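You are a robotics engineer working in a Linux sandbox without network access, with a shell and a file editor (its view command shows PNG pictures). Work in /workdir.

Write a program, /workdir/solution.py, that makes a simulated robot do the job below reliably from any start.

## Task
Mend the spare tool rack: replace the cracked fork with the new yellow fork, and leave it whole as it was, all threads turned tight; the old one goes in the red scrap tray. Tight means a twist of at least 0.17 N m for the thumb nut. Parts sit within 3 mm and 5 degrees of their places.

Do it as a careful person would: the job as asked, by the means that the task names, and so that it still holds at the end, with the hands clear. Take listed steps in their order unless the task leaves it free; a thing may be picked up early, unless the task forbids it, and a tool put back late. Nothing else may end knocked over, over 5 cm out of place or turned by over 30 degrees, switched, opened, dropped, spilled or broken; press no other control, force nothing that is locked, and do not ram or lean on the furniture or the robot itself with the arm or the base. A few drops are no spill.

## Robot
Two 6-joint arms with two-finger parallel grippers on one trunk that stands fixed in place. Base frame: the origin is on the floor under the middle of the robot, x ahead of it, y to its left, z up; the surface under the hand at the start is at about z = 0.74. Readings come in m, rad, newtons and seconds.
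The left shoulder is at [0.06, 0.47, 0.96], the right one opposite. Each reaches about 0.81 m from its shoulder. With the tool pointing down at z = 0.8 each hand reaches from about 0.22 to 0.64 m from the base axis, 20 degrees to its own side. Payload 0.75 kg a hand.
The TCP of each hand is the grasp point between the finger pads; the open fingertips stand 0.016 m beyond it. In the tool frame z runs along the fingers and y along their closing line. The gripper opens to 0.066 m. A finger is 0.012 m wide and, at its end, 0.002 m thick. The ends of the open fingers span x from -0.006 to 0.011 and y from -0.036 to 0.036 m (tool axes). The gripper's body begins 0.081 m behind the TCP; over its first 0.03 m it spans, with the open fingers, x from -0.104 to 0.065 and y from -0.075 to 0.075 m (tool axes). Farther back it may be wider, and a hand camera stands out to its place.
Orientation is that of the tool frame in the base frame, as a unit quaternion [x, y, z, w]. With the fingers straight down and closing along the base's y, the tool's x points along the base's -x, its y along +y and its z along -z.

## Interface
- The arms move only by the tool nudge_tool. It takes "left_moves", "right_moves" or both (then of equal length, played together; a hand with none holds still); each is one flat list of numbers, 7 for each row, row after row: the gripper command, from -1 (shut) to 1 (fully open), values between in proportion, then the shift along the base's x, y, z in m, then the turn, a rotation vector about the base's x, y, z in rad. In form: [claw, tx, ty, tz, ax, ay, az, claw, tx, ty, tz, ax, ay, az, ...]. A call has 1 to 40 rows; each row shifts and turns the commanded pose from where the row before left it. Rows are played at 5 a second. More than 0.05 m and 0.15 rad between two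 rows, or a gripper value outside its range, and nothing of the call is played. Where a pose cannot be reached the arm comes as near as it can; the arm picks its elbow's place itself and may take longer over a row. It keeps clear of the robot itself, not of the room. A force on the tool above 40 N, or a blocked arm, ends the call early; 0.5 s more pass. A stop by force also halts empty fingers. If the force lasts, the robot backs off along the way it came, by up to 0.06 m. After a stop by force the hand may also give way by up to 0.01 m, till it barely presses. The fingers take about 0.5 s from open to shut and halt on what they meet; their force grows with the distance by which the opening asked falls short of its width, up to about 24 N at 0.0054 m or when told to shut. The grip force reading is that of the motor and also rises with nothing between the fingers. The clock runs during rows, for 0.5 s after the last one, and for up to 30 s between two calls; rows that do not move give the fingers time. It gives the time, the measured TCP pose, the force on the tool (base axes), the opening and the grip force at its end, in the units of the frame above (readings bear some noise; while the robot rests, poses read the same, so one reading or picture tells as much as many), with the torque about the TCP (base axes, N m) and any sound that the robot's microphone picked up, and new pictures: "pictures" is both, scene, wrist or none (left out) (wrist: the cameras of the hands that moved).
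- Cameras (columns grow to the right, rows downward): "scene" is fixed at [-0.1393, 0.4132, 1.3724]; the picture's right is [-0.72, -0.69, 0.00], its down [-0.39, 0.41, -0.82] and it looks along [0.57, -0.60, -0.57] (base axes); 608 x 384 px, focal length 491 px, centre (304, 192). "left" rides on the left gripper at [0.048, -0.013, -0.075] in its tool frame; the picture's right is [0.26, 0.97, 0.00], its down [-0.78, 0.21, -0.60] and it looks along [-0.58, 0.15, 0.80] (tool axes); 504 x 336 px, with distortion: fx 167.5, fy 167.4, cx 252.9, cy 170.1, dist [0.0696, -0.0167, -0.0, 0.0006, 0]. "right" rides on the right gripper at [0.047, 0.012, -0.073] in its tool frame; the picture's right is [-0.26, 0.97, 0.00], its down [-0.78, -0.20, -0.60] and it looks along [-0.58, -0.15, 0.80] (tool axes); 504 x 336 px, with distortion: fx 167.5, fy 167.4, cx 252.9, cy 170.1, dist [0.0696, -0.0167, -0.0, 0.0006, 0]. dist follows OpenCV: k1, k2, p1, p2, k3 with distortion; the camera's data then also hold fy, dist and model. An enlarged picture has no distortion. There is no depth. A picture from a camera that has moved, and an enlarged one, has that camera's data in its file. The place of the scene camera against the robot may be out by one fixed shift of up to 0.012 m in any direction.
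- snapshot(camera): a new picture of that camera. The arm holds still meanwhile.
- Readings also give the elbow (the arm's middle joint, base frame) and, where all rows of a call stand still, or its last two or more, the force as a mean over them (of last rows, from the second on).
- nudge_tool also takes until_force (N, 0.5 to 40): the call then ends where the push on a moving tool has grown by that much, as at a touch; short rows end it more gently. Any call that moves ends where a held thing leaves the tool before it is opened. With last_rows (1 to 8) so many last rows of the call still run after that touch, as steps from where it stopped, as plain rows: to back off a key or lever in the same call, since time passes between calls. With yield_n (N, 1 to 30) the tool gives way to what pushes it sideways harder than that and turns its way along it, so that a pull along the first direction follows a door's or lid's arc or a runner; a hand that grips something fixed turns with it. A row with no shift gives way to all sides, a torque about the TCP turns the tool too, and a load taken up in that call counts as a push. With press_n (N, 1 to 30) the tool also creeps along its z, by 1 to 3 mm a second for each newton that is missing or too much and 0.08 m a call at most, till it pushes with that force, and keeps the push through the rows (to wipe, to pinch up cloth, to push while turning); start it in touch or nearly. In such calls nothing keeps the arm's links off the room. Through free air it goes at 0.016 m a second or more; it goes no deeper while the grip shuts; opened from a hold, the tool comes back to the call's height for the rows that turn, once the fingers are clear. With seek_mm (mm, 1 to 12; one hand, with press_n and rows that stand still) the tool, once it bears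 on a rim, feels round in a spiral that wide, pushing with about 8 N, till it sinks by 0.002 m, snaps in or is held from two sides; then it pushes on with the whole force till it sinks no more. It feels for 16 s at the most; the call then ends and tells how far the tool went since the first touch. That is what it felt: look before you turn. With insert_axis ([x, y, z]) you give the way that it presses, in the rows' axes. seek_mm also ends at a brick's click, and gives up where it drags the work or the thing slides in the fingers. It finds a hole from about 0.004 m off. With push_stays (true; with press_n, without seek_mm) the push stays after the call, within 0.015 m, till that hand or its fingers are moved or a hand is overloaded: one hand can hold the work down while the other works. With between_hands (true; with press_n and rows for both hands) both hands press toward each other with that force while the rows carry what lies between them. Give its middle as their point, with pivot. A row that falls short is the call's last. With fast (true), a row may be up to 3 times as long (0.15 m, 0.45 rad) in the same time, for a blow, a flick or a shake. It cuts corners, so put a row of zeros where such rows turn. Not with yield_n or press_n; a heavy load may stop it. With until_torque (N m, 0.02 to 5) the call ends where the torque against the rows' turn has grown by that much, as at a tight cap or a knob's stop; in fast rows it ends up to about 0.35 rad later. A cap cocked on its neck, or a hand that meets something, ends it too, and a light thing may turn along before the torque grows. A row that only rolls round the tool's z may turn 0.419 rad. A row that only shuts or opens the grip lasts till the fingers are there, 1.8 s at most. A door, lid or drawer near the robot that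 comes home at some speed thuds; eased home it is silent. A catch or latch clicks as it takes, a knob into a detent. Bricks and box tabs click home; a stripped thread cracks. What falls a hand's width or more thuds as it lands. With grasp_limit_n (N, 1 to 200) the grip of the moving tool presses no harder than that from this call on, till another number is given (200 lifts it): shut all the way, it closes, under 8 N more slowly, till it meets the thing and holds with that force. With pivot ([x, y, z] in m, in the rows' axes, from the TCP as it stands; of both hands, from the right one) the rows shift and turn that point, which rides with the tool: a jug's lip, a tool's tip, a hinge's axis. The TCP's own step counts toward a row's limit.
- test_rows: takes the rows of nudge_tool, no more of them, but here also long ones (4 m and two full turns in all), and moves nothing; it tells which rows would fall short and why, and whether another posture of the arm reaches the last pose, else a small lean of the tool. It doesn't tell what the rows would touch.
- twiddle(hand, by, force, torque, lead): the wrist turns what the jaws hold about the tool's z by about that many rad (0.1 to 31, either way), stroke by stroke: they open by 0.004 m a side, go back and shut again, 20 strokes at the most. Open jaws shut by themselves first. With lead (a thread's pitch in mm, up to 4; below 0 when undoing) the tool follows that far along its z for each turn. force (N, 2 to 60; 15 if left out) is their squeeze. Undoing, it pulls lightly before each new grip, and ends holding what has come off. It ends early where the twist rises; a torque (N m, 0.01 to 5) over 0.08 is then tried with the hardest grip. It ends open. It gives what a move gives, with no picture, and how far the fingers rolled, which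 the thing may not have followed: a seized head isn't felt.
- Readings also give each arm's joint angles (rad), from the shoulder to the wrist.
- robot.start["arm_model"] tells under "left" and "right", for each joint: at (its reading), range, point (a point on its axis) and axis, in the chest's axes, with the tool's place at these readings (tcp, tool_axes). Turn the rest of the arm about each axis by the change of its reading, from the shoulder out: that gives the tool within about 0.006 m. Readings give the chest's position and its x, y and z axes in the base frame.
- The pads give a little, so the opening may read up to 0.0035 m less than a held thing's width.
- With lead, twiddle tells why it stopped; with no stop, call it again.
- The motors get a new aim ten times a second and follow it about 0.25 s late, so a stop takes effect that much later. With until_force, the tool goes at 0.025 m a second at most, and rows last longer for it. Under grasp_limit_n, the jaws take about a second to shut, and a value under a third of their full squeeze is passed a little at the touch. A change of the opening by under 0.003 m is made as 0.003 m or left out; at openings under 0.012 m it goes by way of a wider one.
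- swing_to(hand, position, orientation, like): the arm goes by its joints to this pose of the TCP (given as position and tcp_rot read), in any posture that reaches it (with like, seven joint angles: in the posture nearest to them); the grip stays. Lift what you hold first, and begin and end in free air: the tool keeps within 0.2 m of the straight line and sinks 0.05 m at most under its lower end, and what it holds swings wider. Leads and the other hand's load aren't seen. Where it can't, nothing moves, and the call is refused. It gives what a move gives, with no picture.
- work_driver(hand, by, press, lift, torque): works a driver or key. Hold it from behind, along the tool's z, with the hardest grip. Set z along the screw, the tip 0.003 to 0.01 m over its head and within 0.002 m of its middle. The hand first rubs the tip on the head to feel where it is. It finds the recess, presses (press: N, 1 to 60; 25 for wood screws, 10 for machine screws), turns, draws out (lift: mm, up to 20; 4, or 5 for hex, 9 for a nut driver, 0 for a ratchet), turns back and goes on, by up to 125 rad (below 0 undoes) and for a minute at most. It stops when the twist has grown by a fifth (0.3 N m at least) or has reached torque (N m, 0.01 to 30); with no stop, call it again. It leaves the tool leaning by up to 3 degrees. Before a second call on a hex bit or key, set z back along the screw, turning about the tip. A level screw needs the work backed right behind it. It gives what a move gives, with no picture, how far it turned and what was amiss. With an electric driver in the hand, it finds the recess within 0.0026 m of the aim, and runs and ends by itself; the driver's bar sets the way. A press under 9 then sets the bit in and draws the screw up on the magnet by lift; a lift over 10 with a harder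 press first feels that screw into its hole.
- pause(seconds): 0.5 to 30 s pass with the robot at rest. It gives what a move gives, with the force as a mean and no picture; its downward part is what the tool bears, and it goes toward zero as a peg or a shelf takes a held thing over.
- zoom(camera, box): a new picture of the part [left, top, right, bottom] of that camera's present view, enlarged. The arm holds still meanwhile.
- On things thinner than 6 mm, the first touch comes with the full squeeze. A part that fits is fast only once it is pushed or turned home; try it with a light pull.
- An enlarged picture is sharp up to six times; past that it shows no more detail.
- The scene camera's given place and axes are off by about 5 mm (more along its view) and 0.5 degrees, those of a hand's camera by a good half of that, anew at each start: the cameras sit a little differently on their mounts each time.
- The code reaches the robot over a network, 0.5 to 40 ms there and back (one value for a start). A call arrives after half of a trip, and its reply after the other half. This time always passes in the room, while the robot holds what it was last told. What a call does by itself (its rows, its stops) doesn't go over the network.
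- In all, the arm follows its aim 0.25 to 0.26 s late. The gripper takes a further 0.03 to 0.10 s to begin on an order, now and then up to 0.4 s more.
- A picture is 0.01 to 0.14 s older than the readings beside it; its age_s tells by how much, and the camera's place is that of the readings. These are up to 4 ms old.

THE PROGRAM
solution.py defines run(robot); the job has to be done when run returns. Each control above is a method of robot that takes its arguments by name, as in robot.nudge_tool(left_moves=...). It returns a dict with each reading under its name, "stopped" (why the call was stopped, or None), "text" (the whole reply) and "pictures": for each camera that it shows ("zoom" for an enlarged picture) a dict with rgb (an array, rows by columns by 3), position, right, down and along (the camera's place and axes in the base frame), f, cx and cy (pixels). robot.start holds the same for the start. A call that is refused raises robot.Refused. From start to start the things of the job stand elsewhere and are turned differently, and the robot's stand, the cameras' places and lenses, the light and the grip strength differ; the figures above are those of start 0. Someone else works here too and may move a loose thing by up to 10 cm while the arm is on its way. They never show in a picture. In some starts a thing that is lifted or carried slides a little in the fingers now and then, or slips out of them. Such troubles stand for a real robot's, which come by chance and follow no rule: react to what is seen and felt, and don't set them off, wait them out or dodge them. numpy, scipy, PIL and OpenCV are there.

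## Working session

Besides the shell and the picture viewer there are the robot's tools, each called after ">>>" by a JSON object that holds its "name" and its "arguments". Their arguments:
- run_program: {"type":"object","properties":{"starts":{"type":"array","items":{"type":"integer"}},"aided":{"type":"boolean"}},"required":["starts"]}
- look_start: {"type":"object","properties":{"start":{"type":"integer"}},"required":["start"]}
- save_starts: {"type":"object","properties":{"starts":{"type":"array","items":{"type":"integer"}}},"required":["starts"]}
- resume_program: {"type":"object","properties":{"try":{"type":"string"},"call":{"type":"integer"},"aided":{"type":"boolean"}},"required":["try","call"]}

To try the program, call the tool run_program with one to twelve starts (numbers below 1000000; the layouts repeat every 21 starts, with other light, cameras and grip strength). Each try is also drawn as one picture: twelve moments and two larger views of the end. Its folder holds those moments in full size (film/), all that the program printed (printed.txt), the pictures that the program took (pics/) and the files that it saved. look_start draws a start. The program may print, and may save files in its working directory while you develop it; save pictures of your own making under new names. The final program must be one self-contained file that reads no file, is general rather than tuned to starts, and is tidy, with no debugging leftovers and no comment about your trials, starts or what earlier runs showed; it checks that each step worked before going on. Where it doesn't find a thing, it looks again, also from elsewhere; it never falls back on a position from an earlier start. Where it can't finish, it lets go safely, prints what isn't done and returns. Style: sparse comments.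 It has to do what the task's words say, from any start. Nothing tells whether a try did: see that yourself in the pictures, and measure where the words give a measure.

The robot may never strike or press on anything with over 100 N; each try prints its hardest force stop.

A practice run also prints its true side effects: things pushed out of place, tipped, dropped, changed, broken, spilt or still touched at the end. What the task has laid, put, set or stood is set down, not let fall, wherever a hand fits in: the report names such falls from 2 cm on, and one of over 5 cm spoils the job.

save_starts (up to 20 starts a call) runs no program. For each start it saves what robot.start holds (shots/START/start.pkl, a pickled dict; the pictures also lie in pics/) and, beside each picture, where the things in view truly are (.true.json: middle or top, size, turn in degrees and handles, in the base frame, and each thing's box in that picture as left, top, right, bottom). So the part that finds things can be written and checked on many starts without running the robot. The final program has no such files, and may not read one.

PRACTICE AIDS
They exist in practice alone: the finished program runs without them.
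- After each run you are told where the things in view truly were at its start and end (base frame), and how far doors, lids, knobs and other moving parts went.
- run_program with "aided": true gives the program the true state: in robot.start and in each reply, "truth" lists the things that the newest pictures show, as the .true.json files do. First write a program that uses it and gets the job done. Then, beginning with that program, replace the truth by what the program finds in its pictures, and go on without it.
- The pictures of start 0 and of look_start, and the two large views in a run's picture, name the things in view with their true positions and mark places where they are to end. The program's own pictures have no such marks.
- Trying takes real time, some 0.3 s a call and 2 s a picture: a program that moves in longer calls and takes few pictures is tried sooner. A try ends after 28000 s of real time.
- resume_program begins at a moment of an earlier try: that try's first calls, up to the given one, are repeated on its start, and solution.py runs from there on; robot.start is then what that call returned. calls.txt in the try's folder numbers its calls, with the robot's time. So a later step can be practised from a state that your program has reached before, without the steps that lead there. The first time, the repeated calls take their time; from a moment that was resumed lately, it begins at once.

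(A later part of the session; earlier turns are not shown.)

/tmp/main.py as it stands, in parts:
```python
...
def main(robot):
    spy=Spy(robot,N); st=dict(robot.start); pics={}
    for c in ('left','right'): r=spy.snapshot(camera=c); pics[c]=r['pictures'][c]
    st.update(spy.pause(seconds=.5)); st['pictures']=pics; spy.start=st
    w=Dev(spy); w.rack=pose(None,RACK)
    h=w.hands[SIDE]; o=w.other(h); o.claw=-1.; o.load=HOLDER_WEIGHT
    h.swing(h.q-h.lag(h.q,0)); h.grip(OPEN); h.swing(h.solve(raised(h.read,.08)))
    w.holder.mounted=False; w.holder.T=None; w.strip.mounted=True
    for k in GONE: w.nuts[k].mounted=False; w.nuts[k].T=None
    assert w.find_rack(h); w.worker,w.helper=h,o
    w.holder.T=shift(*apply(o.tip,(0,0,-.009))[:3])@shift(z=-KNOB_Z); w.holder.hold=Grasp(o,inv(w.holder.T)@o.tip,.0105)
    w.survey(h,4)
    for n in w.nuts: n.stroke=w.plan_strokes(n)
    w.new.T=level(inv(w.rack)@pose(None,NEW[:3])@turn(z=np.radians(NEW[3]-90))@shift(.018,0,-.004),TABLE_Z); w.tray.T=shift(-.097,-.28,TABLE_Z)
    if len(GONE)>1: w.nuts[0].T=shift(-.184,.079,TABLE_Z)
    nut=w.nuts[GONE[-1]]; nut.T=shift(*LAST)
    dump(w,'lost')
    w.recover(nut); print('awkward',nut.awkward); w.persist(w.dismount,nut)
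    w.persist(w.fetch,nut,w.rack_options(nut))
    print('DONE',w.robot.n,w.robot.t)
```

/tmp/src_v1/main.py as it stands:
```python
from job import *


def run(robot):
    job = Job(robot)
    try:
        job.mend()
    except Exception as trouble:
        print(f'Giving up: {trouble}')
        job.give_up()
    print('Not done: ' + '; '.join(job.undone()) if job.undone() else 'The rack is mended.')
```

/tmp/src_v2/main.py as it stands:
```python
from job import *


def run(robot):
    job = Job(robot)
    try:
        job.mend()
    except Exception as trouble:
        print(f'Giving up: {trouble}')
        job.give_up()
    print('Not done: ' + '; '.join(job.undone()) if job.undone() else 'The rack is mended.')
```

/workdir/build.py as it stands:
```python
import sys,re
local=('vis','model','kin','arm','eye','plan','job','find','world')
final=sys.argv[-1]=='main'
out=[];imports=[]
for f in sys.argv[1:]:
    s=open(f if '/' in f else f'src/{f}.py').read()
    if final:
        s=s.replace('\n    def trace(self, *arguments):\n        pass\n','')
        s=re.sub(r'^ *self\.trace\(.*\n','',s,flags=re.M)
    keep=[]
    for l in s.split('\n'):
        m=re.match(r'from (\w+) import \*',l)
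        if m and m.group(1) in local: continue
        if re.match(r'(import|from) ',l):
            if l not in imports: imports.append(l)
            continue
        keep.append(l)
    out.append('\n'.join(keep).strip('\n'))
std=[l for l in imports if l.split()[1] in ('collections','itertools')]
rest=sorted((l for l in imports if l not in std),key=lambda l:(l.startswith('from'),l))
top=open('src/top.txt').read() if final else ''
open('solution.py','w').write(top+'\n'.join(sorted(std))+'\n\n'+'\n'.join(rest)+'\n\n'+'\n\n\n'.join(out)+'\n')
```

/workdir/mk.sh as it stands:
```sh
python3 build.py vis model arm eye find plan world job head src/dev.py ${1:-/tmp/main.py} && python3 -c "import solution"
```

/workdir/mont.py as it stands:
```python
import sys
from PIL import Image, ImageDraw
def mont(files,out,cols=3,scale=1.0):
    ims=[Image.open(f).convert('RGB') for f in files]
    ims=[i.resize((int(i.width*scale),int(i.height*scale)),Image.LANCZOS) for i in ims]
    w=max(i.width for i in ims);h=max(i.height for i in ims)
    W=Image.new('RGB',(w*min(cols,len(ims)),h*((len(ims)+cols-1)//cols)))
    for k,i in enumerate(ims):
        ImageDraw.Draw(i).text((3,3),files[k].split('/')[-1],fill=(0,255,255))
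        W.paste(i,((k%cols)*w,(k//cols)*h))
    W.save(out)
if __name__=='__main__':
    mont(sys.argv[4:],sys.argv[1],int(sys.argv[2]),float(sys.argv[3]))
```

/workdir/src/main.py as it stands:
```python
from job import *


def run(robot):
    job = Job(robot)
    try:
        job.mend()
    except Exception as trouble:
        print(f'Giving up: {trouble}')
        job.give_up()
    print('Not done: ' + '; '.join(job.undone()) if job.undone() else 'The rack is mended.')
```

```bash
cd /workdir; cat runs/061_start168/log.txt | cut -c1-220; ls runs/061_start168 runs/061_start168/pics | head -80
```

```text
    look 310 0.75 [-4.4  0.3 -1.4] [0.3 0.2 0.7]
    look 313 0.85 [ 2.3 -0.8  0.9] [ 0.2 -0.4 -0.1]
    look 316 0.80 [ 1.1  0.4 -0.3] [0.  0.3 0.1]
    look 319 0.92 [-0.4 -0.1 -0.9] [-0.   0.2  0.1]
    look 323 0.69 [ 0.5 -0.4 -0.2] [0.1 0.2 0. ]
    measure 325 thumb nut 0.02 [ 0. -0.  0.] [-0. -0. -0.]
    measure 327 thumb nut 0.06 [0. 0. 0.] [-0.  0. -0.]
    measure 329 thumb nut 0.02 [-0. -0. -0.] [ 0. -0.  0.]
    spot 334 thumb nut False
    spot 334 thumb nut False
    spot 338 thumb nut False
    spot 338 thumb nut False
    spot 342 thumb nut False
    spot 342 thumb nut False
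    spot 347 thumb nut False
    spot 347 thumb nut False
    spot 351 thumb nut False
    spot 351 thumb nut False
    spot 355 thumb nut False
    spot 355 thumb nut False
    spot 360 thumb nut False
    spot 360 thumb nut False
    spot 364 thumb nut False
    spot 364 thumb nut False
    spot 368 thumb nut False
    spot 368 thumb nut False
    spot 373 thumb nut False
    spot 373 thumb nut False
    spot 377 thumb nut False
    spot 377 thumb nut False
    spot 381 thumb nut False
    spot 381 thumb nut False
    spot 386 thumb nut False
    spot 386 thumb nut False
    spot 390 thumb nut False
    spot 390 thumb nut False
    spot 394 thumb nut False
    spot 394 thumb nut False
399   794 spot 0.38 0.08 [0. 0. 0.] [0. 0. 0.] w66.0
    spot 399 thumb nut False
    spot 399 thumb nut False
    spot 403 thumb nut False
    spot 403 thumb nut False
    spot 407 thumb nut False
    spot 407 thumb nut False
    spot 412 thumb nut False
    spot 412 thumb nut False
    spot 416 thumb nut False
    spot 416 thumb nut False
    spot 420 thumb nut False
    spot 420 thumb nut False
    spot 425 thumb nut False
    spot 425 thumb nut False
    spot 429 thumb nut False
    spot 429 thumb nut False
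Traceback (most recent call last):
  File "solution.py", line 2254, in run
    try: main(robot)
         ~~~~^^^^^^^
  File "solution.py", line 2288, in main
    w.recover(nut); print('awkward',nut.awkward); w.persist(w.dismount,nut)
    ~~~~~~~~~^^^^^
  File "solution.py", line 1440, in recover
    self.search(self.free_hands() or [self.worker], part)
    ~~~~~~~~~~~^^^^^^^^^^^^^^^^^^^^^^^^^^^^^^^^^^^^^^^^^^
  File "solution.py", line 1126, in search
    raise Gone(f'the {part.name} is not to be seen')
<run_path>.Gone: the thumb nut is not to be seen

runs/061_start168:
calls.txt
cams.pkl
ck_lost.pkl
film
film.png
log.txt
pics
printed.txt
servo.pkl
solution.py

runs/061_start168/pics:
341_zoom.json
341_zoom.png
342_left.json
342_left.png
343_right.json
343_right.png
350_zoom.json
350_zoom.png
352_zoom.json
352_zoom.png
355_zoom.json
355_zoom.png
358_zoom.json
358_zoom.png
362_zoom.json
362_zoom.png
365_zoom.json
365_zoom.png
369_zoom.json
369_zoom.png
371_zoom.json
371_zoom.png
373_zoom.json
373_zoom.png
375_zoom.json
375_zoom.png
380_zoom.json
380_zoom.png
384_zoom.json
384_zoom.png
389_zoom.json
389_zoom.png
394_zoom.json
394_zoom.png
398_zoom.json
398_zoom.png
402_zoom.json
402_zoom.png
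407_zoom.json
407_zoom.png
411_zoom.json
411_zoom.png
416_zoom.json
416_zoom.png
421_zoom.json
421_zoom.png
425_zoom.json
425_zoom.png
429_zoom.json
429_zoom.png
434_zoom.json
434_zoom.png
439_zoom.json
439_zoom.png
443_zoom.json
443_zoom.png
448_zoom.json
448_zoom.png
452_zoom.json
452_zoom.png
456_zoom.json
456_zoom.png
461_zoom.json
461_zoom.png
465_zoom.json
465_zoom.png
470_zoom.json
```

```bash
cd /workdir && cat pic.py; sed -n 290,360p runs/061_start168/calls.txt | tr '\n' ';'; python3 pic.py 061_start168 3 1 380 384 389 394 398 402 407 411 416
```

```text
import sys,glob
from mont import mont
run,cols,scale=sys.argv[1],int(sys.argv[2]),float(sys.argv[3]); d=glob.glob(f'runs/{run}*')[0]
calls=[l.split() for l in open(d+'/calls.txt')]
zs=[int(c[0]) for c in calls if c[3] in('zoom',)]; fs=sorted(glob.glob(d+'/pics/*_zoom.png'),key=lambda f:int(f.split('/')[-1].split('_')[0]))
zs=zs[len(zs)-len(fs):]
pick=[min(zip(zs,fs),key=lambda p:abs(p[0]-int(n))) for n in sys.argv[4:]]
print([(z,f.split('/')[-1]) for z,f in pick]); mont([f for _,f in pick],'pics/a.png',cols,scale)
290 622.2 s swing_to;291 625.9 s nudge_tool;292 627.3 s nudge_tool;293 628.6 s nudge_tool;294 630.8 s nudge_tool;295 631.8 s pause;296 631.9 s zoom;297 631.9 s snapshot;298 631.9 s snapshot;299 633.0 s pause;300 633.8 s swing_to;301 634.9 s nudge_tool;302 636.2 s swing_to;303 638.5 s swing_to;304 639.5 s pause;305 639.6 s zoom;306 647.1 s pause;307 647.1 s zoom;308 652.2 s nudge_tool;309 653.2 s pause;310 653.3 s zoom;311 659.8 s nudge_tool;312 660.8 s pause;313 660.8 s zoom;314 666.4 s nudge_tool;315 667.5 s pause;316 667.5 s zoom;317 673.8 s nudge_tool;318 674.9 s pause;319 674.9 s zoom;320 683.2 s nudge_tool;321 683.9 s nudge_tool;322 684.9 s pause;323 685.0 s zoom;324 686.2 s pause;325 686.2 s zoom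;326 687.5 s pause;327 687.6 s zoom;328 688.9 s pause;329 688.9 s zoom;330 689.9 s swing_to;331 692.3 s nudge_tool;332 693.0 s nudge_tool;333 694.1 s pause;334 694.1 s zoom;335 697.8 s nudge_tool;336 698.6 s nudge_tool;337 699.6 s pause;338 699.6 s zoom;339 703.3 s nudge_tool;340 704.1 s nudge_tool;341 705.1 s pause;342 705.1 s zoom;343 706.0 s swing_to;344 709.8 s nudge_tool;345 710.5 s nudge_tool;346 711.5 s pause;347 711.6 s zoom;348 716.7 s nudge_tool;349 717.5 s nudge_tool;350 718.5 s pause;351 718.5 s zoom;352 722.5 s nudge_tool;353 723.2 s nudge_tool;354 724.3 s pause;355 724.3 s zoom;356 725.2 s swing_to;357 728.2 s nudge_tool;358 728.9 s nudge_tool;359 729.9 s pause;360 730.0 s zoom;[(381, '429_zoom.png'), (386, '434_zoom.png'), (390, '439_zoom.png'), (394, '443_zoom.png'), (399, '448_zoom.png'), (403, '452_zoom.png'), (407, '456_zoom.png'), (412, '461_zoom.png'), (416, '465_zoom.png')]
```

View /workdir/pics/a.png

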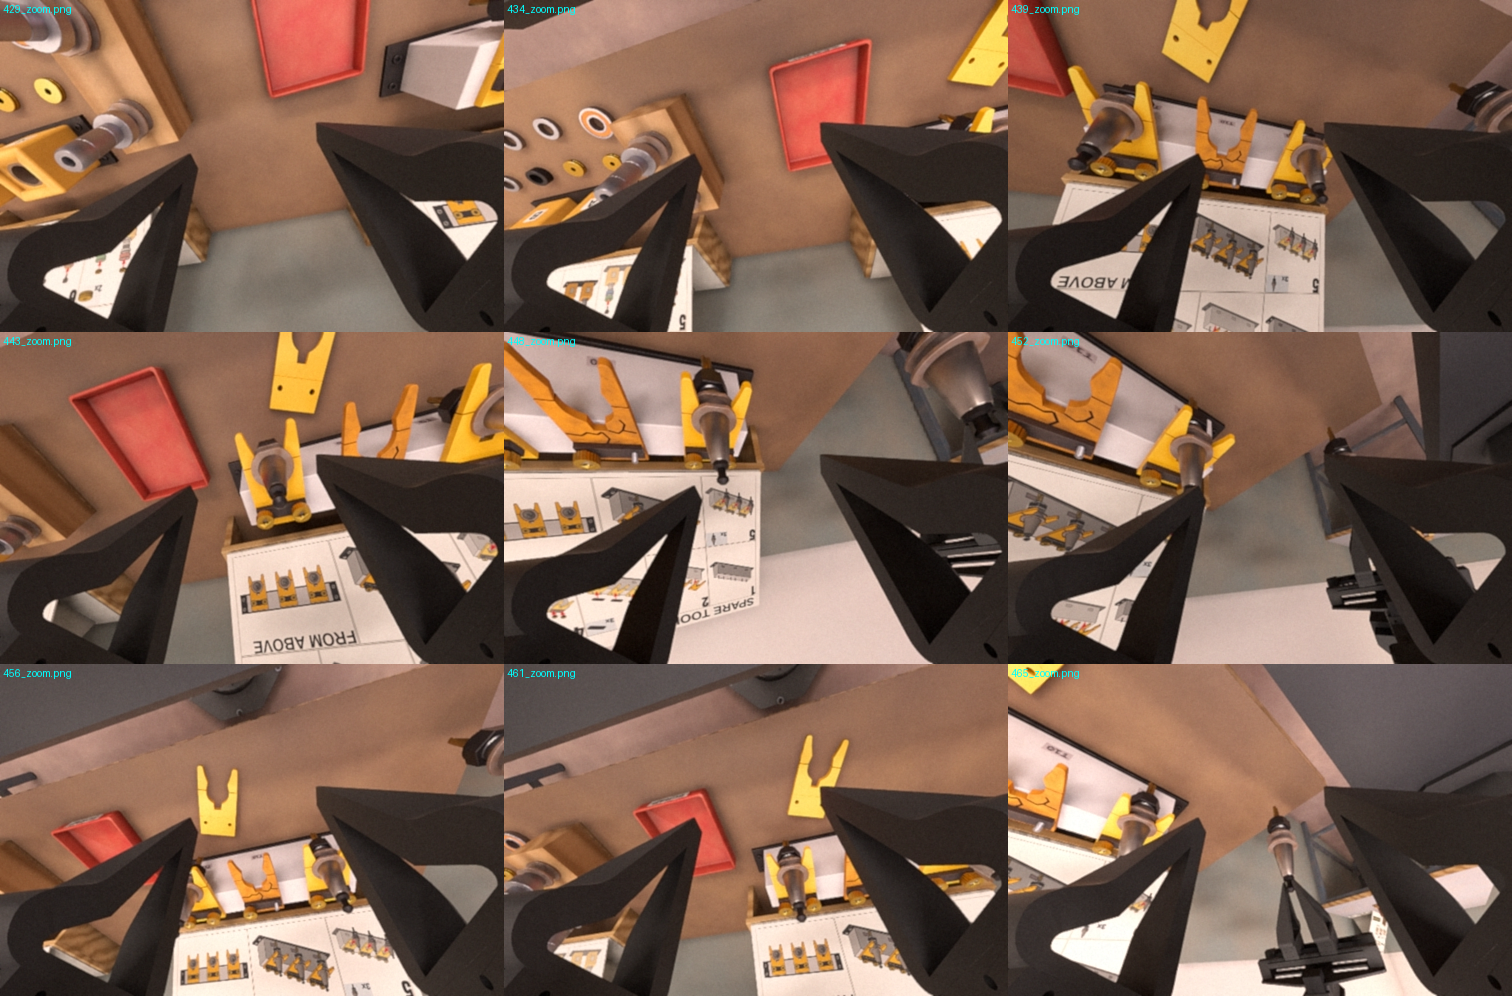

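```bash
cd /workdir && python3 pic.py 061_start168 3 1 305 325 334 338 342 347 351 355 360; cat runs/061_start168/printed.txt | head -20 | cut -c1-300
```

```text
[(305, '350_zoom.png'), (325, '371_zoom.png'), (334, '380_zoom.png'), (338, '384_zoom.png'), (342, '389_zoom.png'), (347, '394_zoom.png'), (351, '398_zoom.png'), (355, '402_zoom.png'), (360, '407_zoom.png')]
Gone('the thumb nut is not to be seen') | cpu 19
```

View /workdir/pics/a.png

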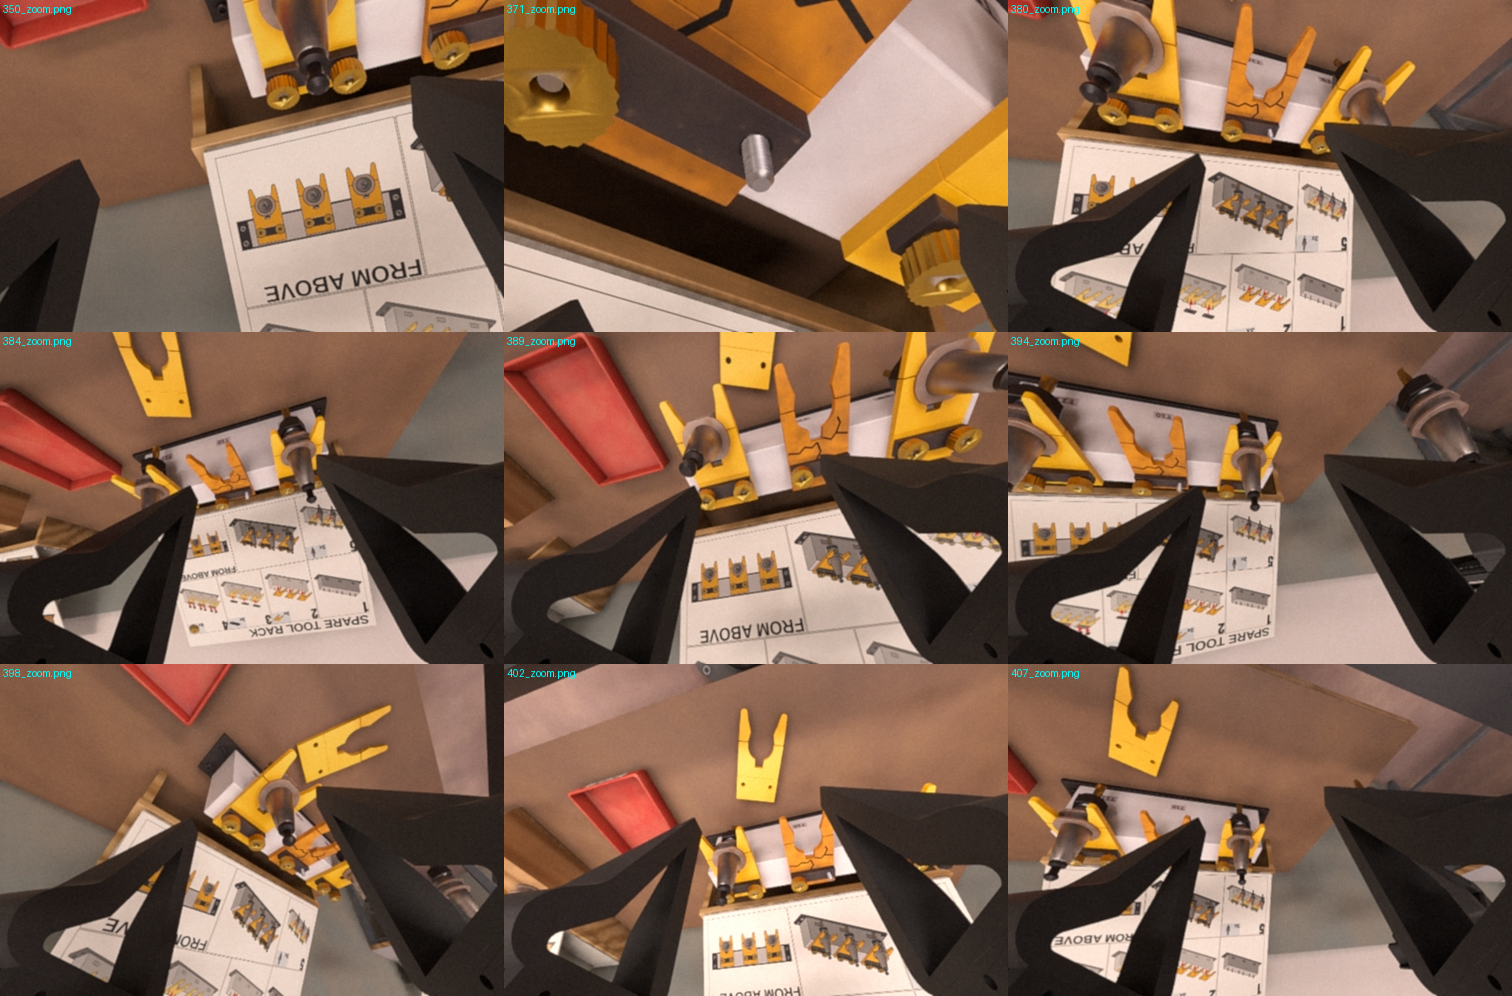

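```bash
cd /workdir && cat /tmp/nb.py | head -30; sed -n 270,300p runs/059_start168/calls.txt | tr '\n' ';'; python3 pic.py 059_start168 3 1 296 302 306 311 315 320; ls runs/060*
```

```text
import sys,glob; sys.path.insert(0,'/workdir/src')
from mock import *
from dbg import load,overlay,grid
np.set_printoptions(precision=1)
def pics(run,s,lo,hi):
    w=make(s); rack,_=truth(s); w.holder.mounted=False; w.holder.T=None; w.nuts[0].T=None; w.nuts[0].mounted=False
    if s==168: w.new.T=level(inv(rack)@pose(None,(.338,-.046,.744))@turn(z=np.radians(69-90))@shift(.018,0,-.004),TABLE_Z)
    h=w.worker; h.width=.066
    for f in sorted(glob.glob(f'runs/{run}/pics/*_zoom.json')):
        n=int(f.split('/')[-1].split('_')[0])
        if not lo<=n<=hi or abs(json.load(open(f))['f']-188)>2: continue
        view=load(f[:-5]); C=inv(rack)@view.T; tip=C@inv(h.mount); jaws=[(m,tip@L) for m,L in fingers(.066)]
        G,share,_=fit([(view,C)],w.items(lambda p:p.mounted),np.eye(4),spread_of(*[.01]*3,*[.04]*3),jaws,(30,20,12,6,3),tip)
        if share<.5: continue
        C=inv(G)@C; tip=C@inv(h.mount)
        yield n,w,view,C,w.items(lambda p:p is not w.nuts[0])+[(SHADE,np.eye(4))]+[(m,tip@L) for m,L in fingers(.066)]
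if __name__=='__main__':
  for run,s,lo,hi in (('059_start168',168,340,430),('059_start169',169,0,999)):
    for n,w,view,C,others in pics(run,s,lo,hi):
        out=[]
        for score,T in candidates(view,C,w.nuts[0].items(),TABLE_Z,(-.25,.11,-.4,.37),[0.],others):
            if score<.2: break
            G,share,_=fit([(view,C)],w.nuts[0].items(),T,spread_of(.008,.008,.002,.01,.01,.08),others,(10,6,3)); out.append('%.2f+%.2f %s'%(score,share,G[:2,3]*1000))
        print(s,n,C[:3,3]*1000,out)
270 575.1 s nudge_tool;271 580.5 s nudge_tool;272 581.2 s swing_to;273 582.5 s nudge_tool;274 586.3 s nudge_tool;275 590.9 s nudge_tool;276 592.2 s nudge_tool;277 593.6 s nudge_tool;278 594.3 s swing_to;279 598.1 s nudge_tool;280 603.5 s nudge_tool;281 604.8 s nudge_tool;282 606.1 s nudge_tool;283 607.5 s nudge_tool;284 608.2 s swing_to;285 612.0 s nudge_tool;286 617.4 s nudge_tool;287 618.7 s nudge_tool;288 620.1 s nudge_tool;289 621.4 s nudge_tool;290 622.2 s swing_to;291 625.9 s nudge_tool;292 627.3 s nudge_tool;293 628.6 s nudge_tool;294 630.8 s nudge_tool;295 631.8 s pause;296 631.9 s zoom;297 638.8 s nudge_tool;298 639.6 s swing_to;299 644.4 s nudge_tool;300 646.3 s nudge_tool;[(296, '340_zoom.png'), (302, '346_zoom.png'), (306, '350_zoom.png'), (310, '354_zoom.png'), (315, '360_zoom.png'), (319, '364_zoom.png')]ls: cannot access 'runs/060*': No such file or directory
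```

View /workdir/pics/a.png

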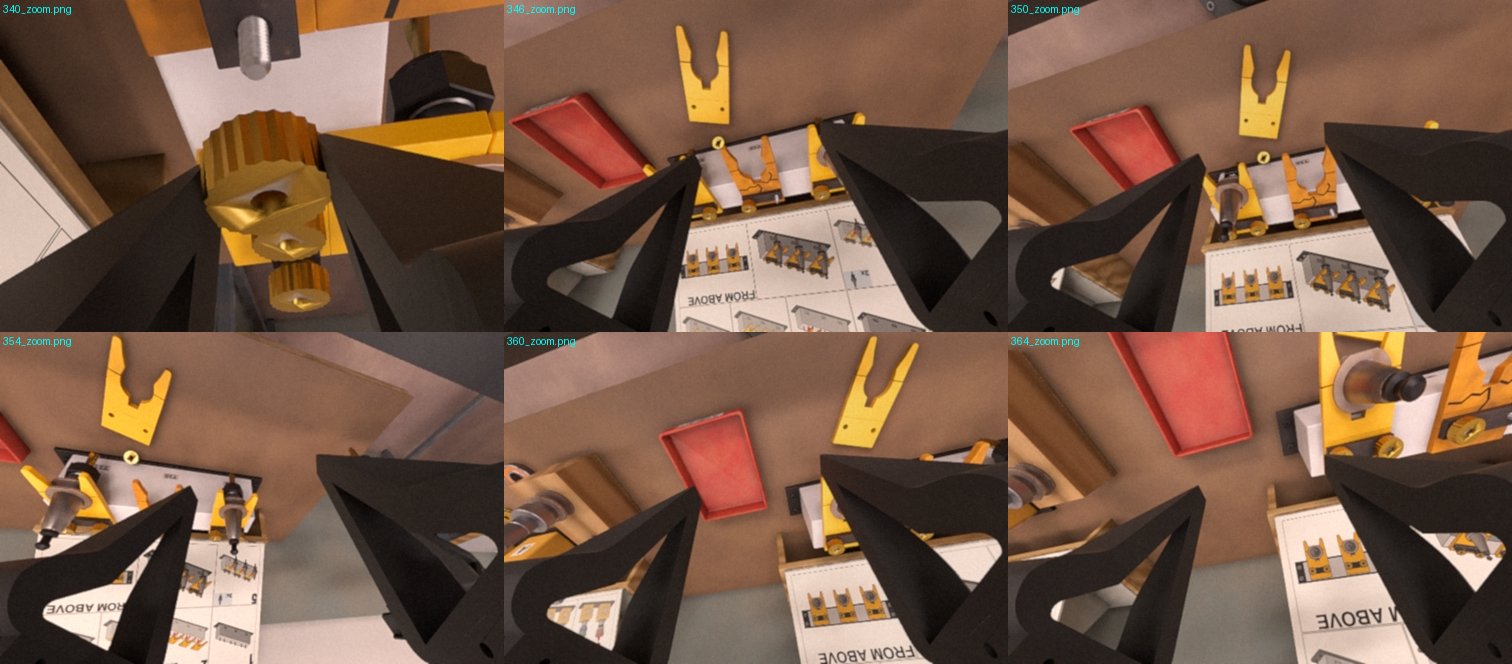

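View /workdir/runs/061_start168/film.png

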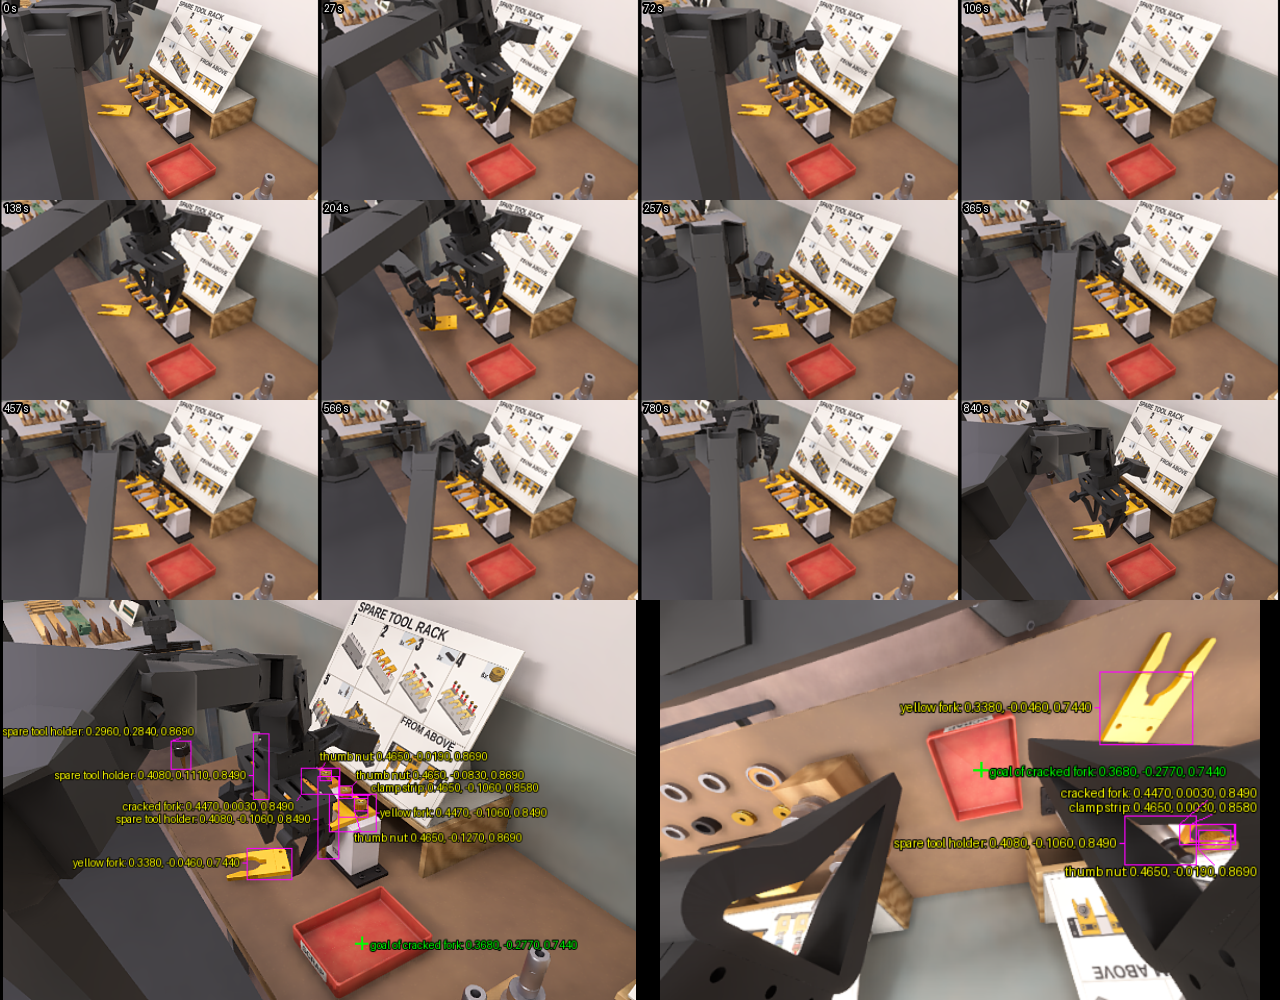

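```bash
cd /workdir && (echo "N=302; RACK=(.465,.003,.845); SIDE=1; GONE=[0]; NEW=(.338,-.046,.744,69); LAST=(-.09,-.05,.0)"; cat /tmp/main_nb.py | sed 's/; h.swing(h.solve(raised(h.read,.08)))//') > /tmp/main.py && sh mk.sh && cat /tmp/main.py | head -8
```

```text
N=302; RACK=(.465,.003,.845); SIDE=1; GONE=[0]; NEW=(.338,-.046,.744,69); LAST=(-.09,-.05,.0)
def main(robot):
    spy=Spy(robot,N); st=dict(robot.start); pics={}
    for c in ('left','right'): r=spy.snapshot(camera=c); pics[c]=r['pictures'][c]
    st.update(spy.pause(seconds=.5)); st['pictures']=pics; spy.start=st
    w=Dev(spy); w.rack=pose(None,RACK)
    h=w.hands[SIDE]; o=w.other(h); o.claw=-1.; o.load=HOLDER_WEIGHT
    h.swing(h.q-h.lag(h.q,0)); h.grip(OPEN)
```

>>> {"name": "resume_program", "arguments": {"try": "059_start168", "call": 302, "aided": true}}

```text
start 168: the program ran to its end; ended at 1039 s after 198 calls; force stops 0; side effects: fork nuta is still touched; spare holder is still touched; picture: runs/062_start168/film.png
truly, at the start (base frame, m): yellow fork middle [0.447, 0.111, 0.849], turned 90.0 degrees; clamp strip middle [0.465, 0.111, 0.858], turned -90.0 degrees; spare tool holder middle [0.408, 0.111, 0.849], turned -90.0 degrees; yellow fork middle [0.34, 0.101, 0.744], turned 54.0 degrees; clamp strip middle [0.465, 0.003, 0.858], turned -90.0 degrees; spare tool holder middle [0.408, 0.003, 0.849], turned -90.0 degrees; yellow fork middle [0.447, -0.106, 0.849], turned 90.0 degrees; clamp strip middle [0.465, -0.106, 0.858], turned -90.0 degrees; spare tool holder middle [0.408, -0.106, 0.849], turned -90.0 degrees; thumb nut middle [0.465, 0.134, 0.869], turned -90.0 degrees; thumb nut middle [0.465, 0.09, 0.869], turned -90.0 degrees; thumb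 nut middle [0.465, 0.025, 0.869], turned -90.0 degrees; thumb nut middle [0.465, -0.019, 0.869], turned -90.0 degrees; thumb nut middle [0.465, -0.083, 0.869], turned -90.0 degrees; thumb nut middle [0.465, -0.127, 0.869], turned -90.0 degrees; cracked fork middle [0.447, 0.003, 0.849], turned 90.0 degrees
truly, at the end (base frame, m): yellow fork middle [0.447, 0.111, 0.849], turned 90.0 degrees; clamp strip middle [0.465, 0.111, 0.858], turned -90.0 degrees; spare tool holder middle [0.408, 0.111, 0.849], turned -90.0 degrees; yellow fork middle [0.335, -0.045, 0.744], turned 70.0 degrees; clamp strip middle [0.465, 0.003, 0.858], turned -90.0 degrees; spare tool holder middle [0.295, 0.286, 0.865], turned -93.0 degrees; yellow fork middle [0.447, -0.106, 0.849], turned 90.0 degrees; clamp strip middle [0.465, -0.106, 0.858], turned -90.0 degrees; spare tool holder middle [0.408, -0.106, 0.849], turned -90.0 degrees; thumb nut middle [0.465, 0.134, 0.869], turned -90.0 degrees; thumb nut middle [0.465, 0.09, 0.869], turned -90.0 degrees; thumb nut middle [0.302, -0.156, 0.757], turned 92.0 degrees; thumb nut middle [0.465, -0.019, 0.869], turned -90.0 degrees; thumb nut middle [0.465, -0.083, 0.869], turned -90.0 degrees; thumb nut middle [0.465, -0.127, 0.869], turned -90.0 degrees; cracked fork middle [0.447, 0.003, 0.849], turned 90.0 degrees
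DONE 500 1038.8 | cpu 112
```

```bash
cd /workdir; cat runs/062_start168/log.txt | cut -c1-240
```

```text
    look 315 0.75 [-4.9 -0.1 -2.3] [0.3 0.3 0.8]
    look 318 0.83 [ 1.4 -0.8  0. ] [ 0.  -0.2  0.2]
    look 321 0.81 [ 1.   0.8 -0.2] [0.2 0.2 0. ]
    look 324 0.90 [-0.   0.2 -0.4] [0.  0.2 0.1]
328   697 spot 0.88 0.77 [0. 0. 0.] [0. 0. 0.] w66.0
    spot 328 thumb nut [ -46.7  -65.9 -105. ] [0. 0. 0.]
333   702 spot 0.80 0.93 [0. 0. 0.] [0. 0. 0.] w66.0
    spot 333 thumb nut [ -46.9  -65.1 -105. ] [0. 0. 0.]
    measure 337 thumb nut 0.58 [ 2.2 -0.4  1.9] [-0.  -0.  -0.1]
339   715 true lie 47 [0. 0. 0.] [0. 0. 0.] w66.0 | [-45.5 -65.  -98. ] [  -0.    -0.  -178.6] | ['[-43. -64. -95.] yaw 18 tilt 48']
awkward True
=== dismount_thumb call 340 t 715
340   715 retrieve 0.18 [ 10.9 125.   -5.6] [0. 0. 0.] [0. 0. 0.] w66.0
    look 344 0.58 [-0.9  0.3 -0.2] [-0.1  0.   0. ]
    look 348 0.66 [0.  0.4 0.1] [ 0.1 -0.   0.1]
351   746 true at   [-0.   0.7 -0.4] [0.  0.1 0.1] w34.0 | [-45.5 -65.  -98. ] [  -0.    -0.  -178.6] | ['[-43. -64. -95.] yaw 18 tilt 48']
355   752 true out  [-24.6   2.5  14.9] [-0.5 -0.  -0.1] w19.7 | [-94.6 -58.4 -80.5] [   0.1   -0.9 -178.8] | ['[-94. -57. -78.] yaw 8 tilt 48']
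    measure 360 thumb nut 0.35 [ 0.1 -0.  -0.3] [0. 0. 0.]
369   774 set       [0.5 1.4 0.4] [ 0.4 -0.1  0.1] w19.7
    measure 374 thumb nut 0.55 [0.  0.4 0.1] [ 0. -0. -0.]
the thumb nut is not where it should be
379   787 spot 0.89 1.00 [0. 0. 0.] [0. 0. 0.] w65.6
    spot 379 thumb nut [-166.9 -133.3 -105. ] [ 0.  0. -0.]
383   790 spot 0.89 0.93 [0. 0. 0.] [0. 0. 0.] w65.6
    spot 383 thumb nut [-166.4 -134.  -105. ] [ 0.  0. -0.]
    measure 387 thumb nut 0.38 [-0.2  2.4  1. ] [-0.  -0.   0.1]
    measure 394 thumb nut 0.82 [ 2.1 -0.2  0.6] [0.  0.  0.1]
    measure 400 thumb nut 0.49 [2.  1.7 0.3] [-0.  0.  0.]
402   841 true lie 47 [0. 0. 0.] [0. 0. 0.] w65.6 | [-164.4 -134.3  -98. ] [  0.    0.  111.9] | ['[-164. -135.  -96.] yaw -53 tilt 47']
=== fetch_thumb call 403 t 841
    measure 407 thumb nut 0.93 [-0.   1.1 -0.9] [0.  0.  0.1]
    measure 412 thumb nut 0.99 [-0.1  0.  -0. ] [ 0.  0. -0.]
    measure 415 thumb nut 1.00 [-0.2  0.5  0.1] [ 0.  0. -0.]
421   877 down      [ 0.4  1.2 -0.8] [ 0.3 -0.   0.1] w33.7 | [-165.7 -135.2  -98.8] [  0.    0.  111.9] | ['[-164. -135.  -96.] yaw -53 tilt 47']
425   881 lift      [-0.2 -1.1 10.6] [-0.2 -0.1 -0.2] w19.7
    measure 427 thumb nut 1.00 [-0.2  0.   0.7] [ 0. -0. -0.]
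427   882 held      [-0.3 -1.2 10.8] [-0.3 -0.  -0.1] w19.7 | [-166.9 -137.   -87.3] [ -0.1   0.3 111.9] | ['[-165. -137.  -84.] yaw -53 tilt 47']
    measure 433 thumb nut 1.00 [ 0.1  0.  -0.1] [-0.  0.  0.]
439   906 set       [ 1.6  1.6 -1.2] [ 0.3 -0.1 -0.2] w19.7
    measure 444 thumb nut 1.00 [-0.   0.1 -0.1] [ 0.  0. -0.]
444   912 lies      [ 1.   0.7 29.7] [-0.   0.  -0.1] w33.7 | [-163.4 -158.5  -98.1] [ -0.    0.  159.9] | ['[-162. -158.  -98.] yaw 2 tilt 0']
    measure 450 thumb nut 1.00 [ 0.6  0.1 -0.3] [0. 0. 0.]
    measure 457 thumb nut 1.00 [0.7 0.  0. ] [ 0. -0.  0.]
    measure 465 thumb nut 1.00 [0.3 0.5 0.1] [ 0. -0. -0.]
467   988 true lie 0 [0. 0. 0.] [0. 0. 0.] w65.6 | [-163.8 -159.3  -98.1] [ 0.   0.  -1.7] | ['[-162. -158.  -98.] yaw 2 tilt 0']
    measure 473 thumb nut 1.00 [0.7 0.7 0.1] [-0.  0.  0.]
    measure 478 thumb nut 1.00 [ 0.1 -0.  -0.1] [-0.  0.  0.]
    measure 482 thumb nut 1.00 [ 0.  -0.1 -0.1] [ 0.  0. -0.]
493  1034 down      [0.2 0.8 1.2] [ 0. -0. -0.] w33.7 | [-163.  -158.8  -98.2] [-0.   0.  -1.7] | ['[-162. -158.  -98.] yaw 2 tilt 0']
497  1038 lift      [-0.6 -1.1 10.1] [-0.4  0.1 -0.1] w21.1
    measure 499 thumb nut 1.00 [ 0.1 -0.   0. ] [-0.   0.2 -0. ]
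499  1039 held      [-0.6 -1.2 10.2] [-0.4  0.1 -0.1] w21.1 | [-163.5 -159.7  -88. ] [-0.4  0.4 -1.8] | ['[-163. -159.  -88.] yaw 2 tilt 0']
DONE 500 1038.8
```

```bash
cd /workdir && python3 build.py vis model arm eye find plan world job main && python3 lint.py; awk 'length>130' solution.py | wc -l; wc -l solution.py; cat src/sim.py | head -70; cat onrail.py moved.py
```

```text
unused def run
undefined set()
0
2156 solution.py
"""Kinematic dry run of the whole plan."""
from mock import *
import job, traceback
class Dry(Job):
    verbose=False
    def setup(w):
        w.worst=(1,None); w.moves=0; w.log=[]
        for h in w.hands:
            def follow(path,width=None,h=h,**k):
                h.q=path[-1].copy(); h.cmd=h.q.copy(); h.read=h.fk(h.q); w.moves+=1
                if width is not None: h.grip(width)
                return True
            def grip(width,h=h,**k):
                h.width=width if width>0 else w.expect; return h.width
            h.follow,h.grip,h.relax,h.swing=follow,grip,lambda:None,lambda q,h=h:h.follow([q])
            h.look=lambda *a:None; h.width=OPEN
    def travel(w,hand,T,width=None):
        room=w.room(hand); ex=points_of(w.held(hand)); wd=max(hand.width,width or 0); path=room.route(hand,T,wd,ex)
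        c=min(room.clearance(hand,q,wd,ex) for q in path)
        if c<w.worst[0]: w.worst=c,w.step
        hand.follow(path,width=width)
    def look(w,*a): return True
    def measure(w,hand,part,*a,**k): return part.pose,1.
    def spot(w,*a): return True
    def prepare(w): return True
    def take(w,part,grasp): w.expect=grasp.width; w.log.append(f'{grasp.hand.name[0]}:{part.name.split()[0]}'); return super().take(part,grasp)
    def lower(w,hand,G,depth):
        p=[p for p in w.parts if p.hand is hand][0]; z=w.floor
        hand.move(raised(hand.tip,z-p.pose[2,3])); return True
    def set_down(w,part,T): w.floor=T[2,3]; w.log.append('(%d,%d)'%tuple(T[:2,3]*1000)); return super().set_down(part,T)
    def put_on(w,part,seat,yaw=0.): w.floor=seat; return super().put_on(part,seat,yaw)
    def reach_nut(w,nut,plan): w.expect=.02; w.off=True; return super().reach_nut(nut,plan)
    def start_nut(w,nut): w.off=False; return super().start_nut(nut)
    def comes_off(w): return True
    def twist_nut(w,nut,plan): return .3,1
    def grip_holder(w,g): w.expect=g.width; return super().grip_holder(g)
    def hand_over(w,hand):
        r=super().hand_over(hand); w.log.append('meet(%d,%d) L%.2f q4 %.1f'%(*w.holder.pose[:2,3]*1000,w.lever(hand,w.holder.pose),hand.q[4])); return r
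    def hold_aside(w):
        r=super().hold_aside(); w.log.append('aside(%d,%d) L%.2f'%(*w.holder.pose[:2,3]*1000,w.lever(w.helper,w.holder.pose))); return r
    def holder_yaw(w,hand): w.yaws=getattr(w,'yaws',0)+1; return 30 if w.yaws==1 else 0
    def look_for(w,hands,part,place):
        T=w.tray0 if part is w.tray else w.where[part]; r=super().look_for(hands,part,place); part.T=T; return r
    def search(w,hands,part): w.tray0=w.tray.T; w.where={part:part.T}; lie=part.lie; super().search(hands,part); part.rest(lie)
    def examine(w,hands,nut): pass
    def regroup(w): raise
    def retrieve(w,part):
        w.expect=.02; ok=super().retrieve(part); w.log.append('retrieve %s'%ok); return ok
    def drag(w,part):
        w.expect=.02; ok=super().drag(part); w.log.append('drag %s (%d,%d)'%(ok,*part.T[:2,3]*1000)); return ok
    def persist(w,step,*a):
        w.step=step.__name__+' '+' '.join(getattr(x,'name','') for x in a[:1]); t=time.process_time(); super().persist(step,*a)
        if w.verbose: print(w.step,'%.1f'%(time.process_time()-t),w.log[-2:])
def dry(s,change=None):
    w=make(s,Dry); w.setup(); t=time.process_time()
    if w.new.T is None: w.new.T=shift(-.15,.2,TABLE_Z)
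    if change: change(w)
    try: w.mend(); res='ok'
    except Trouble as e: res=f'FAIL in {w.step}: {e}'+(traceback.format_exc() if Dry.verbose else '')
    print(s,w.worker.name,res,'cpu %.0f'%(time.process_time()-t),'worst %.1f %s'%(w.worst[0]*1000,w.worst[1]),' '.join(w.log),flush=True)
if __name__=='__main__':
    Dry.verbose=len(sys.argv)==2
    for s in sys.argv[1:]: dry(int(s))
"""Dry runs with a nut that has fallen onto the rail."""
from moved import *
n=int(sys.argv[1])
for s in map(int,sys.argv[2:]):
    w,sts=states(s); rng=np.random.default_rng(s); bad=[]; t=time.process_time()
    for j in range(n):
        k=(5,6,11,12)[j%4]; load(w,sts[k]); step=STEPS(w)[k]; part=step[1]
        for p in w.nuts: p.rest(0); p.tight=False
        part.mounted=False; part.rest(int(rng.choice([0,47,90,180]))); lie=part.lie
        part.T=T=shift(rng.uniform(-.03,.015),np.sign(part.home[1,3])*rng.choice([1,1,-1])*rng.uniform(.044,.064),0)@turn(z=rng.uniform(0,6.3)*(lie%180>0)); w.log=[]
        try: w.persist(*step); print('  ok',k,'(%d,%d) lie %d'%(*T[:2,3]*1000,lie),w.log)
        except Trouble as e: bad.append('\n  BAD %d (%d,%d) lie %d %s %s'%(k,*T[:2,3]*1000,lie,e,w.log))
    print(s,'bad',len(bad),'cpu %.0f'%(time.process_time()-t),*bad,flush=True)
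"""Dry runs with a loose part shifted by up to 10 cm just before it is fetched."""
import sys,os; sys.path.insert(0,'src')
from sim import *
STEPS=lambda w:[(w.stage,w.new,w.rack_options(w.new)),(w.pull_holder,),(w.offer_holder,),(w.hand_over,w.helper),(w.hold_aside,)]+[(w.dismount,p) for p in (*w.nuts,w.strip,w.old)]+[(w.mount,w.new),(w.mount,w.strip),(w.tighten,w.nuts[0]),(w.tighten,w.nuts[1])]
AT={'first':0,'new':9,'strip':10,'nut0':11,'nut1':12}
def save(w): return [h.q for h in w.hands],[h.width for h in w.hands],[(p.T,p.mounted,p.hold and (p.hold.T,p.hold.width)) for p in w.parts]
def load(w,st):
    qs,ws,ps=st
    for h,q,wd in zip(w.hands,qs,ws): h.q=q; h.cmd=q.copy(); h.read=h.fk(q); h.width=wd
    for p,(T,m,hold) in zip(w.parts,ps): p.T,p.mounted,p.hold=T,m,hold and Grasp(w.helper,*hold)
def states(s):
    f=f'/tmp/states{s}.pkl'; w=make(s,Dry); w.setup()
    if w.new.T is None: w.new.T=shift(-.15,.2,TABLE_Z)
    if not os.path.exists(f):
        out=[]
        for st in STEPS(w): out.append(save(w)); w.persist(*st)
        pickle.dump(out,open(f,'wb'))
    return w,pickle.load(open(f,'rb'))
if __name__=='__main__':
    what,n=sys.argv[1],int(sys.argv[2])
    for s in map(int,sys.argv[3:]):
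        w,sts=states(s); k=AT[what]; step=STEPS(w)[k]; part=step[1]; rng=np.random.default_rng(s); bad=[]; ways=0; t=time.process_time()
        for _ in range(n):
            load(w,sts[k]); T0=part.T
            things=Room([i for i in w.items(lambda p:p is not part and not p.hold) if i[0] is not TABLE_TOP])
            while True:
                a,r=rng.uniform(0,2*np.pi),rng.uniform(.05,.1); T=shift(r*np.cos(a),r*np.sin(a))@T0; P=points_of(part.items(T))
                if things.distance(P).min()>.002 and P[:,0].min()>-.25 and P[:,1].max()<.35: break
            part.T=T; w.log=[]
            try: w.persist(*step); ways+=len(w.log)>1
            except Trouble as e: bad.append('(%d,%d) %s %s'%(*T[:2,3]*1000,e,w.log))
        print(s,what,'from (%d,%d,%d)'%(*T0[:2,3]*1000,np.degrees(np.arctan2(T0[1,0],T0[0,0]))),'staged',ways,'bad',len(bad),'cpu %.0f'%(time.process_time()-t),*bad,sep=' ',flush=True)
```

```bash
cd /workdir && export OMP_NUM_THREADS=1; (timeout 400 python3 src/sim.py 0 7 9 > /tmp/d1.txt 2>&1; timeout 150 python3 onrail.py 4 0 >> /tmp/d1.txt 2>&1) & (timeout 400 python3 src/sim.py 13 16 18 > /tmp/d2.txt 2>&1; timeout 150 python3 moved.py nut0 5 0 >> /tmp/d2.txt 2>&1); wait; cat /tmp/d1.txt /tmp/d2.txt | cut -c1-330
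```

```text
0 right ok cpu 28 worst 15.5 tighten thumb nut l:new (-127,-20) meet(-170,0) L0.52 q4 0.9 aside(-170,279) L0.30 (-165,-140) (-205,-100) r:clamp (-205,-200) r:cracked (-59,-283) r:new r:clamp r:thumb r:thumb meet(-170,0) L0.53 q4 0.8
7 right ok cpu 21 worst 6.1 mount new fork l:new (-193,24) meet(-199,0) L0.53 q4 0.9 aside(-170,279) L0.34 (-165,-100) (-165,-160) r:clamp (-145,79) r:cracked (-59,-283) r:new r:clamp r:thumb r:thumb meet(-199,0) L0.54 q4 0.7
9 right ok cpu 23 worst 16.7 mount new fork l:new (-129,-92) meet(-199,0) L0.53 q4 0.9 aside(-170,279) L0.34 (-165,0) (-165,-160) r:clamp (-185,59) r:cracked (-59,-283) r:new r:clamp r:thumb r:thumb meet(-199,0) L0.54 q4 0.7
  ok 5 (-17,44) lie 180 ['r:thumb', '(-146,-158)']
  ok 6 (11,56) lie 0 ['r:thumb', '(-205,-180)']
  ok 11 (12,60) lie 90 ['r:thumb', '(-145,-141)', 'r:thumb', '(-125,-60)', 'r:thumb']
  ok 12 (-28,58) lie 47 ['r:thumb', '(-185,-59)', 'r:thumb', '(-145,-80)', 'r:thumb']
0 bad 0 cpu 59
13 right ok cpu 19 worst 16.1 mount new fork l:new (-127,-60) meet(-199,0) L0.53 q4 0.9 aside(-170,279) L0.34 (-165,-140) (-165,19) r:clamp (-205,-200) r:cracked (-59,-283) r:new r:clamp r:thumb r:thumb meet(-199,0) L0.54 q4 0.7
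16 left ok cpu 35 worst 4.8 stage new fork l:new (-178,-76) meet(-199,-240) L0.56 q4 0.9 aside(-200,-339) L0.55 (-185,-140) (-165,-180) l:clamp (-205,-200) l:cracked (-59,-283) l:new l:clamp l:thumb l:thumb meet(-199,-240) L0.59 q4 0.7
18 right ok cpu 22 worst 8.8 stage new fork r:new (-178,-116) meet(-199,0) L0.53 q4 0.9 aside(-170,279) L0.34 (-165,-180) (-145,19) r:clamp (-185,79) r:cracked (-59,-283) r:new r:clamp r:thumb r:thumb meet(-199,0) L0.54 q4 0.7
0 nut0 from (-165,-140,0) staged 0 bad 0 cpu 7
```

```bash
cd /workdir && cp solution.py final_v3.py && rm -rf /tmp/src_v3 && cp -r src /tmp/src_v3
```

```text
(no output)
```

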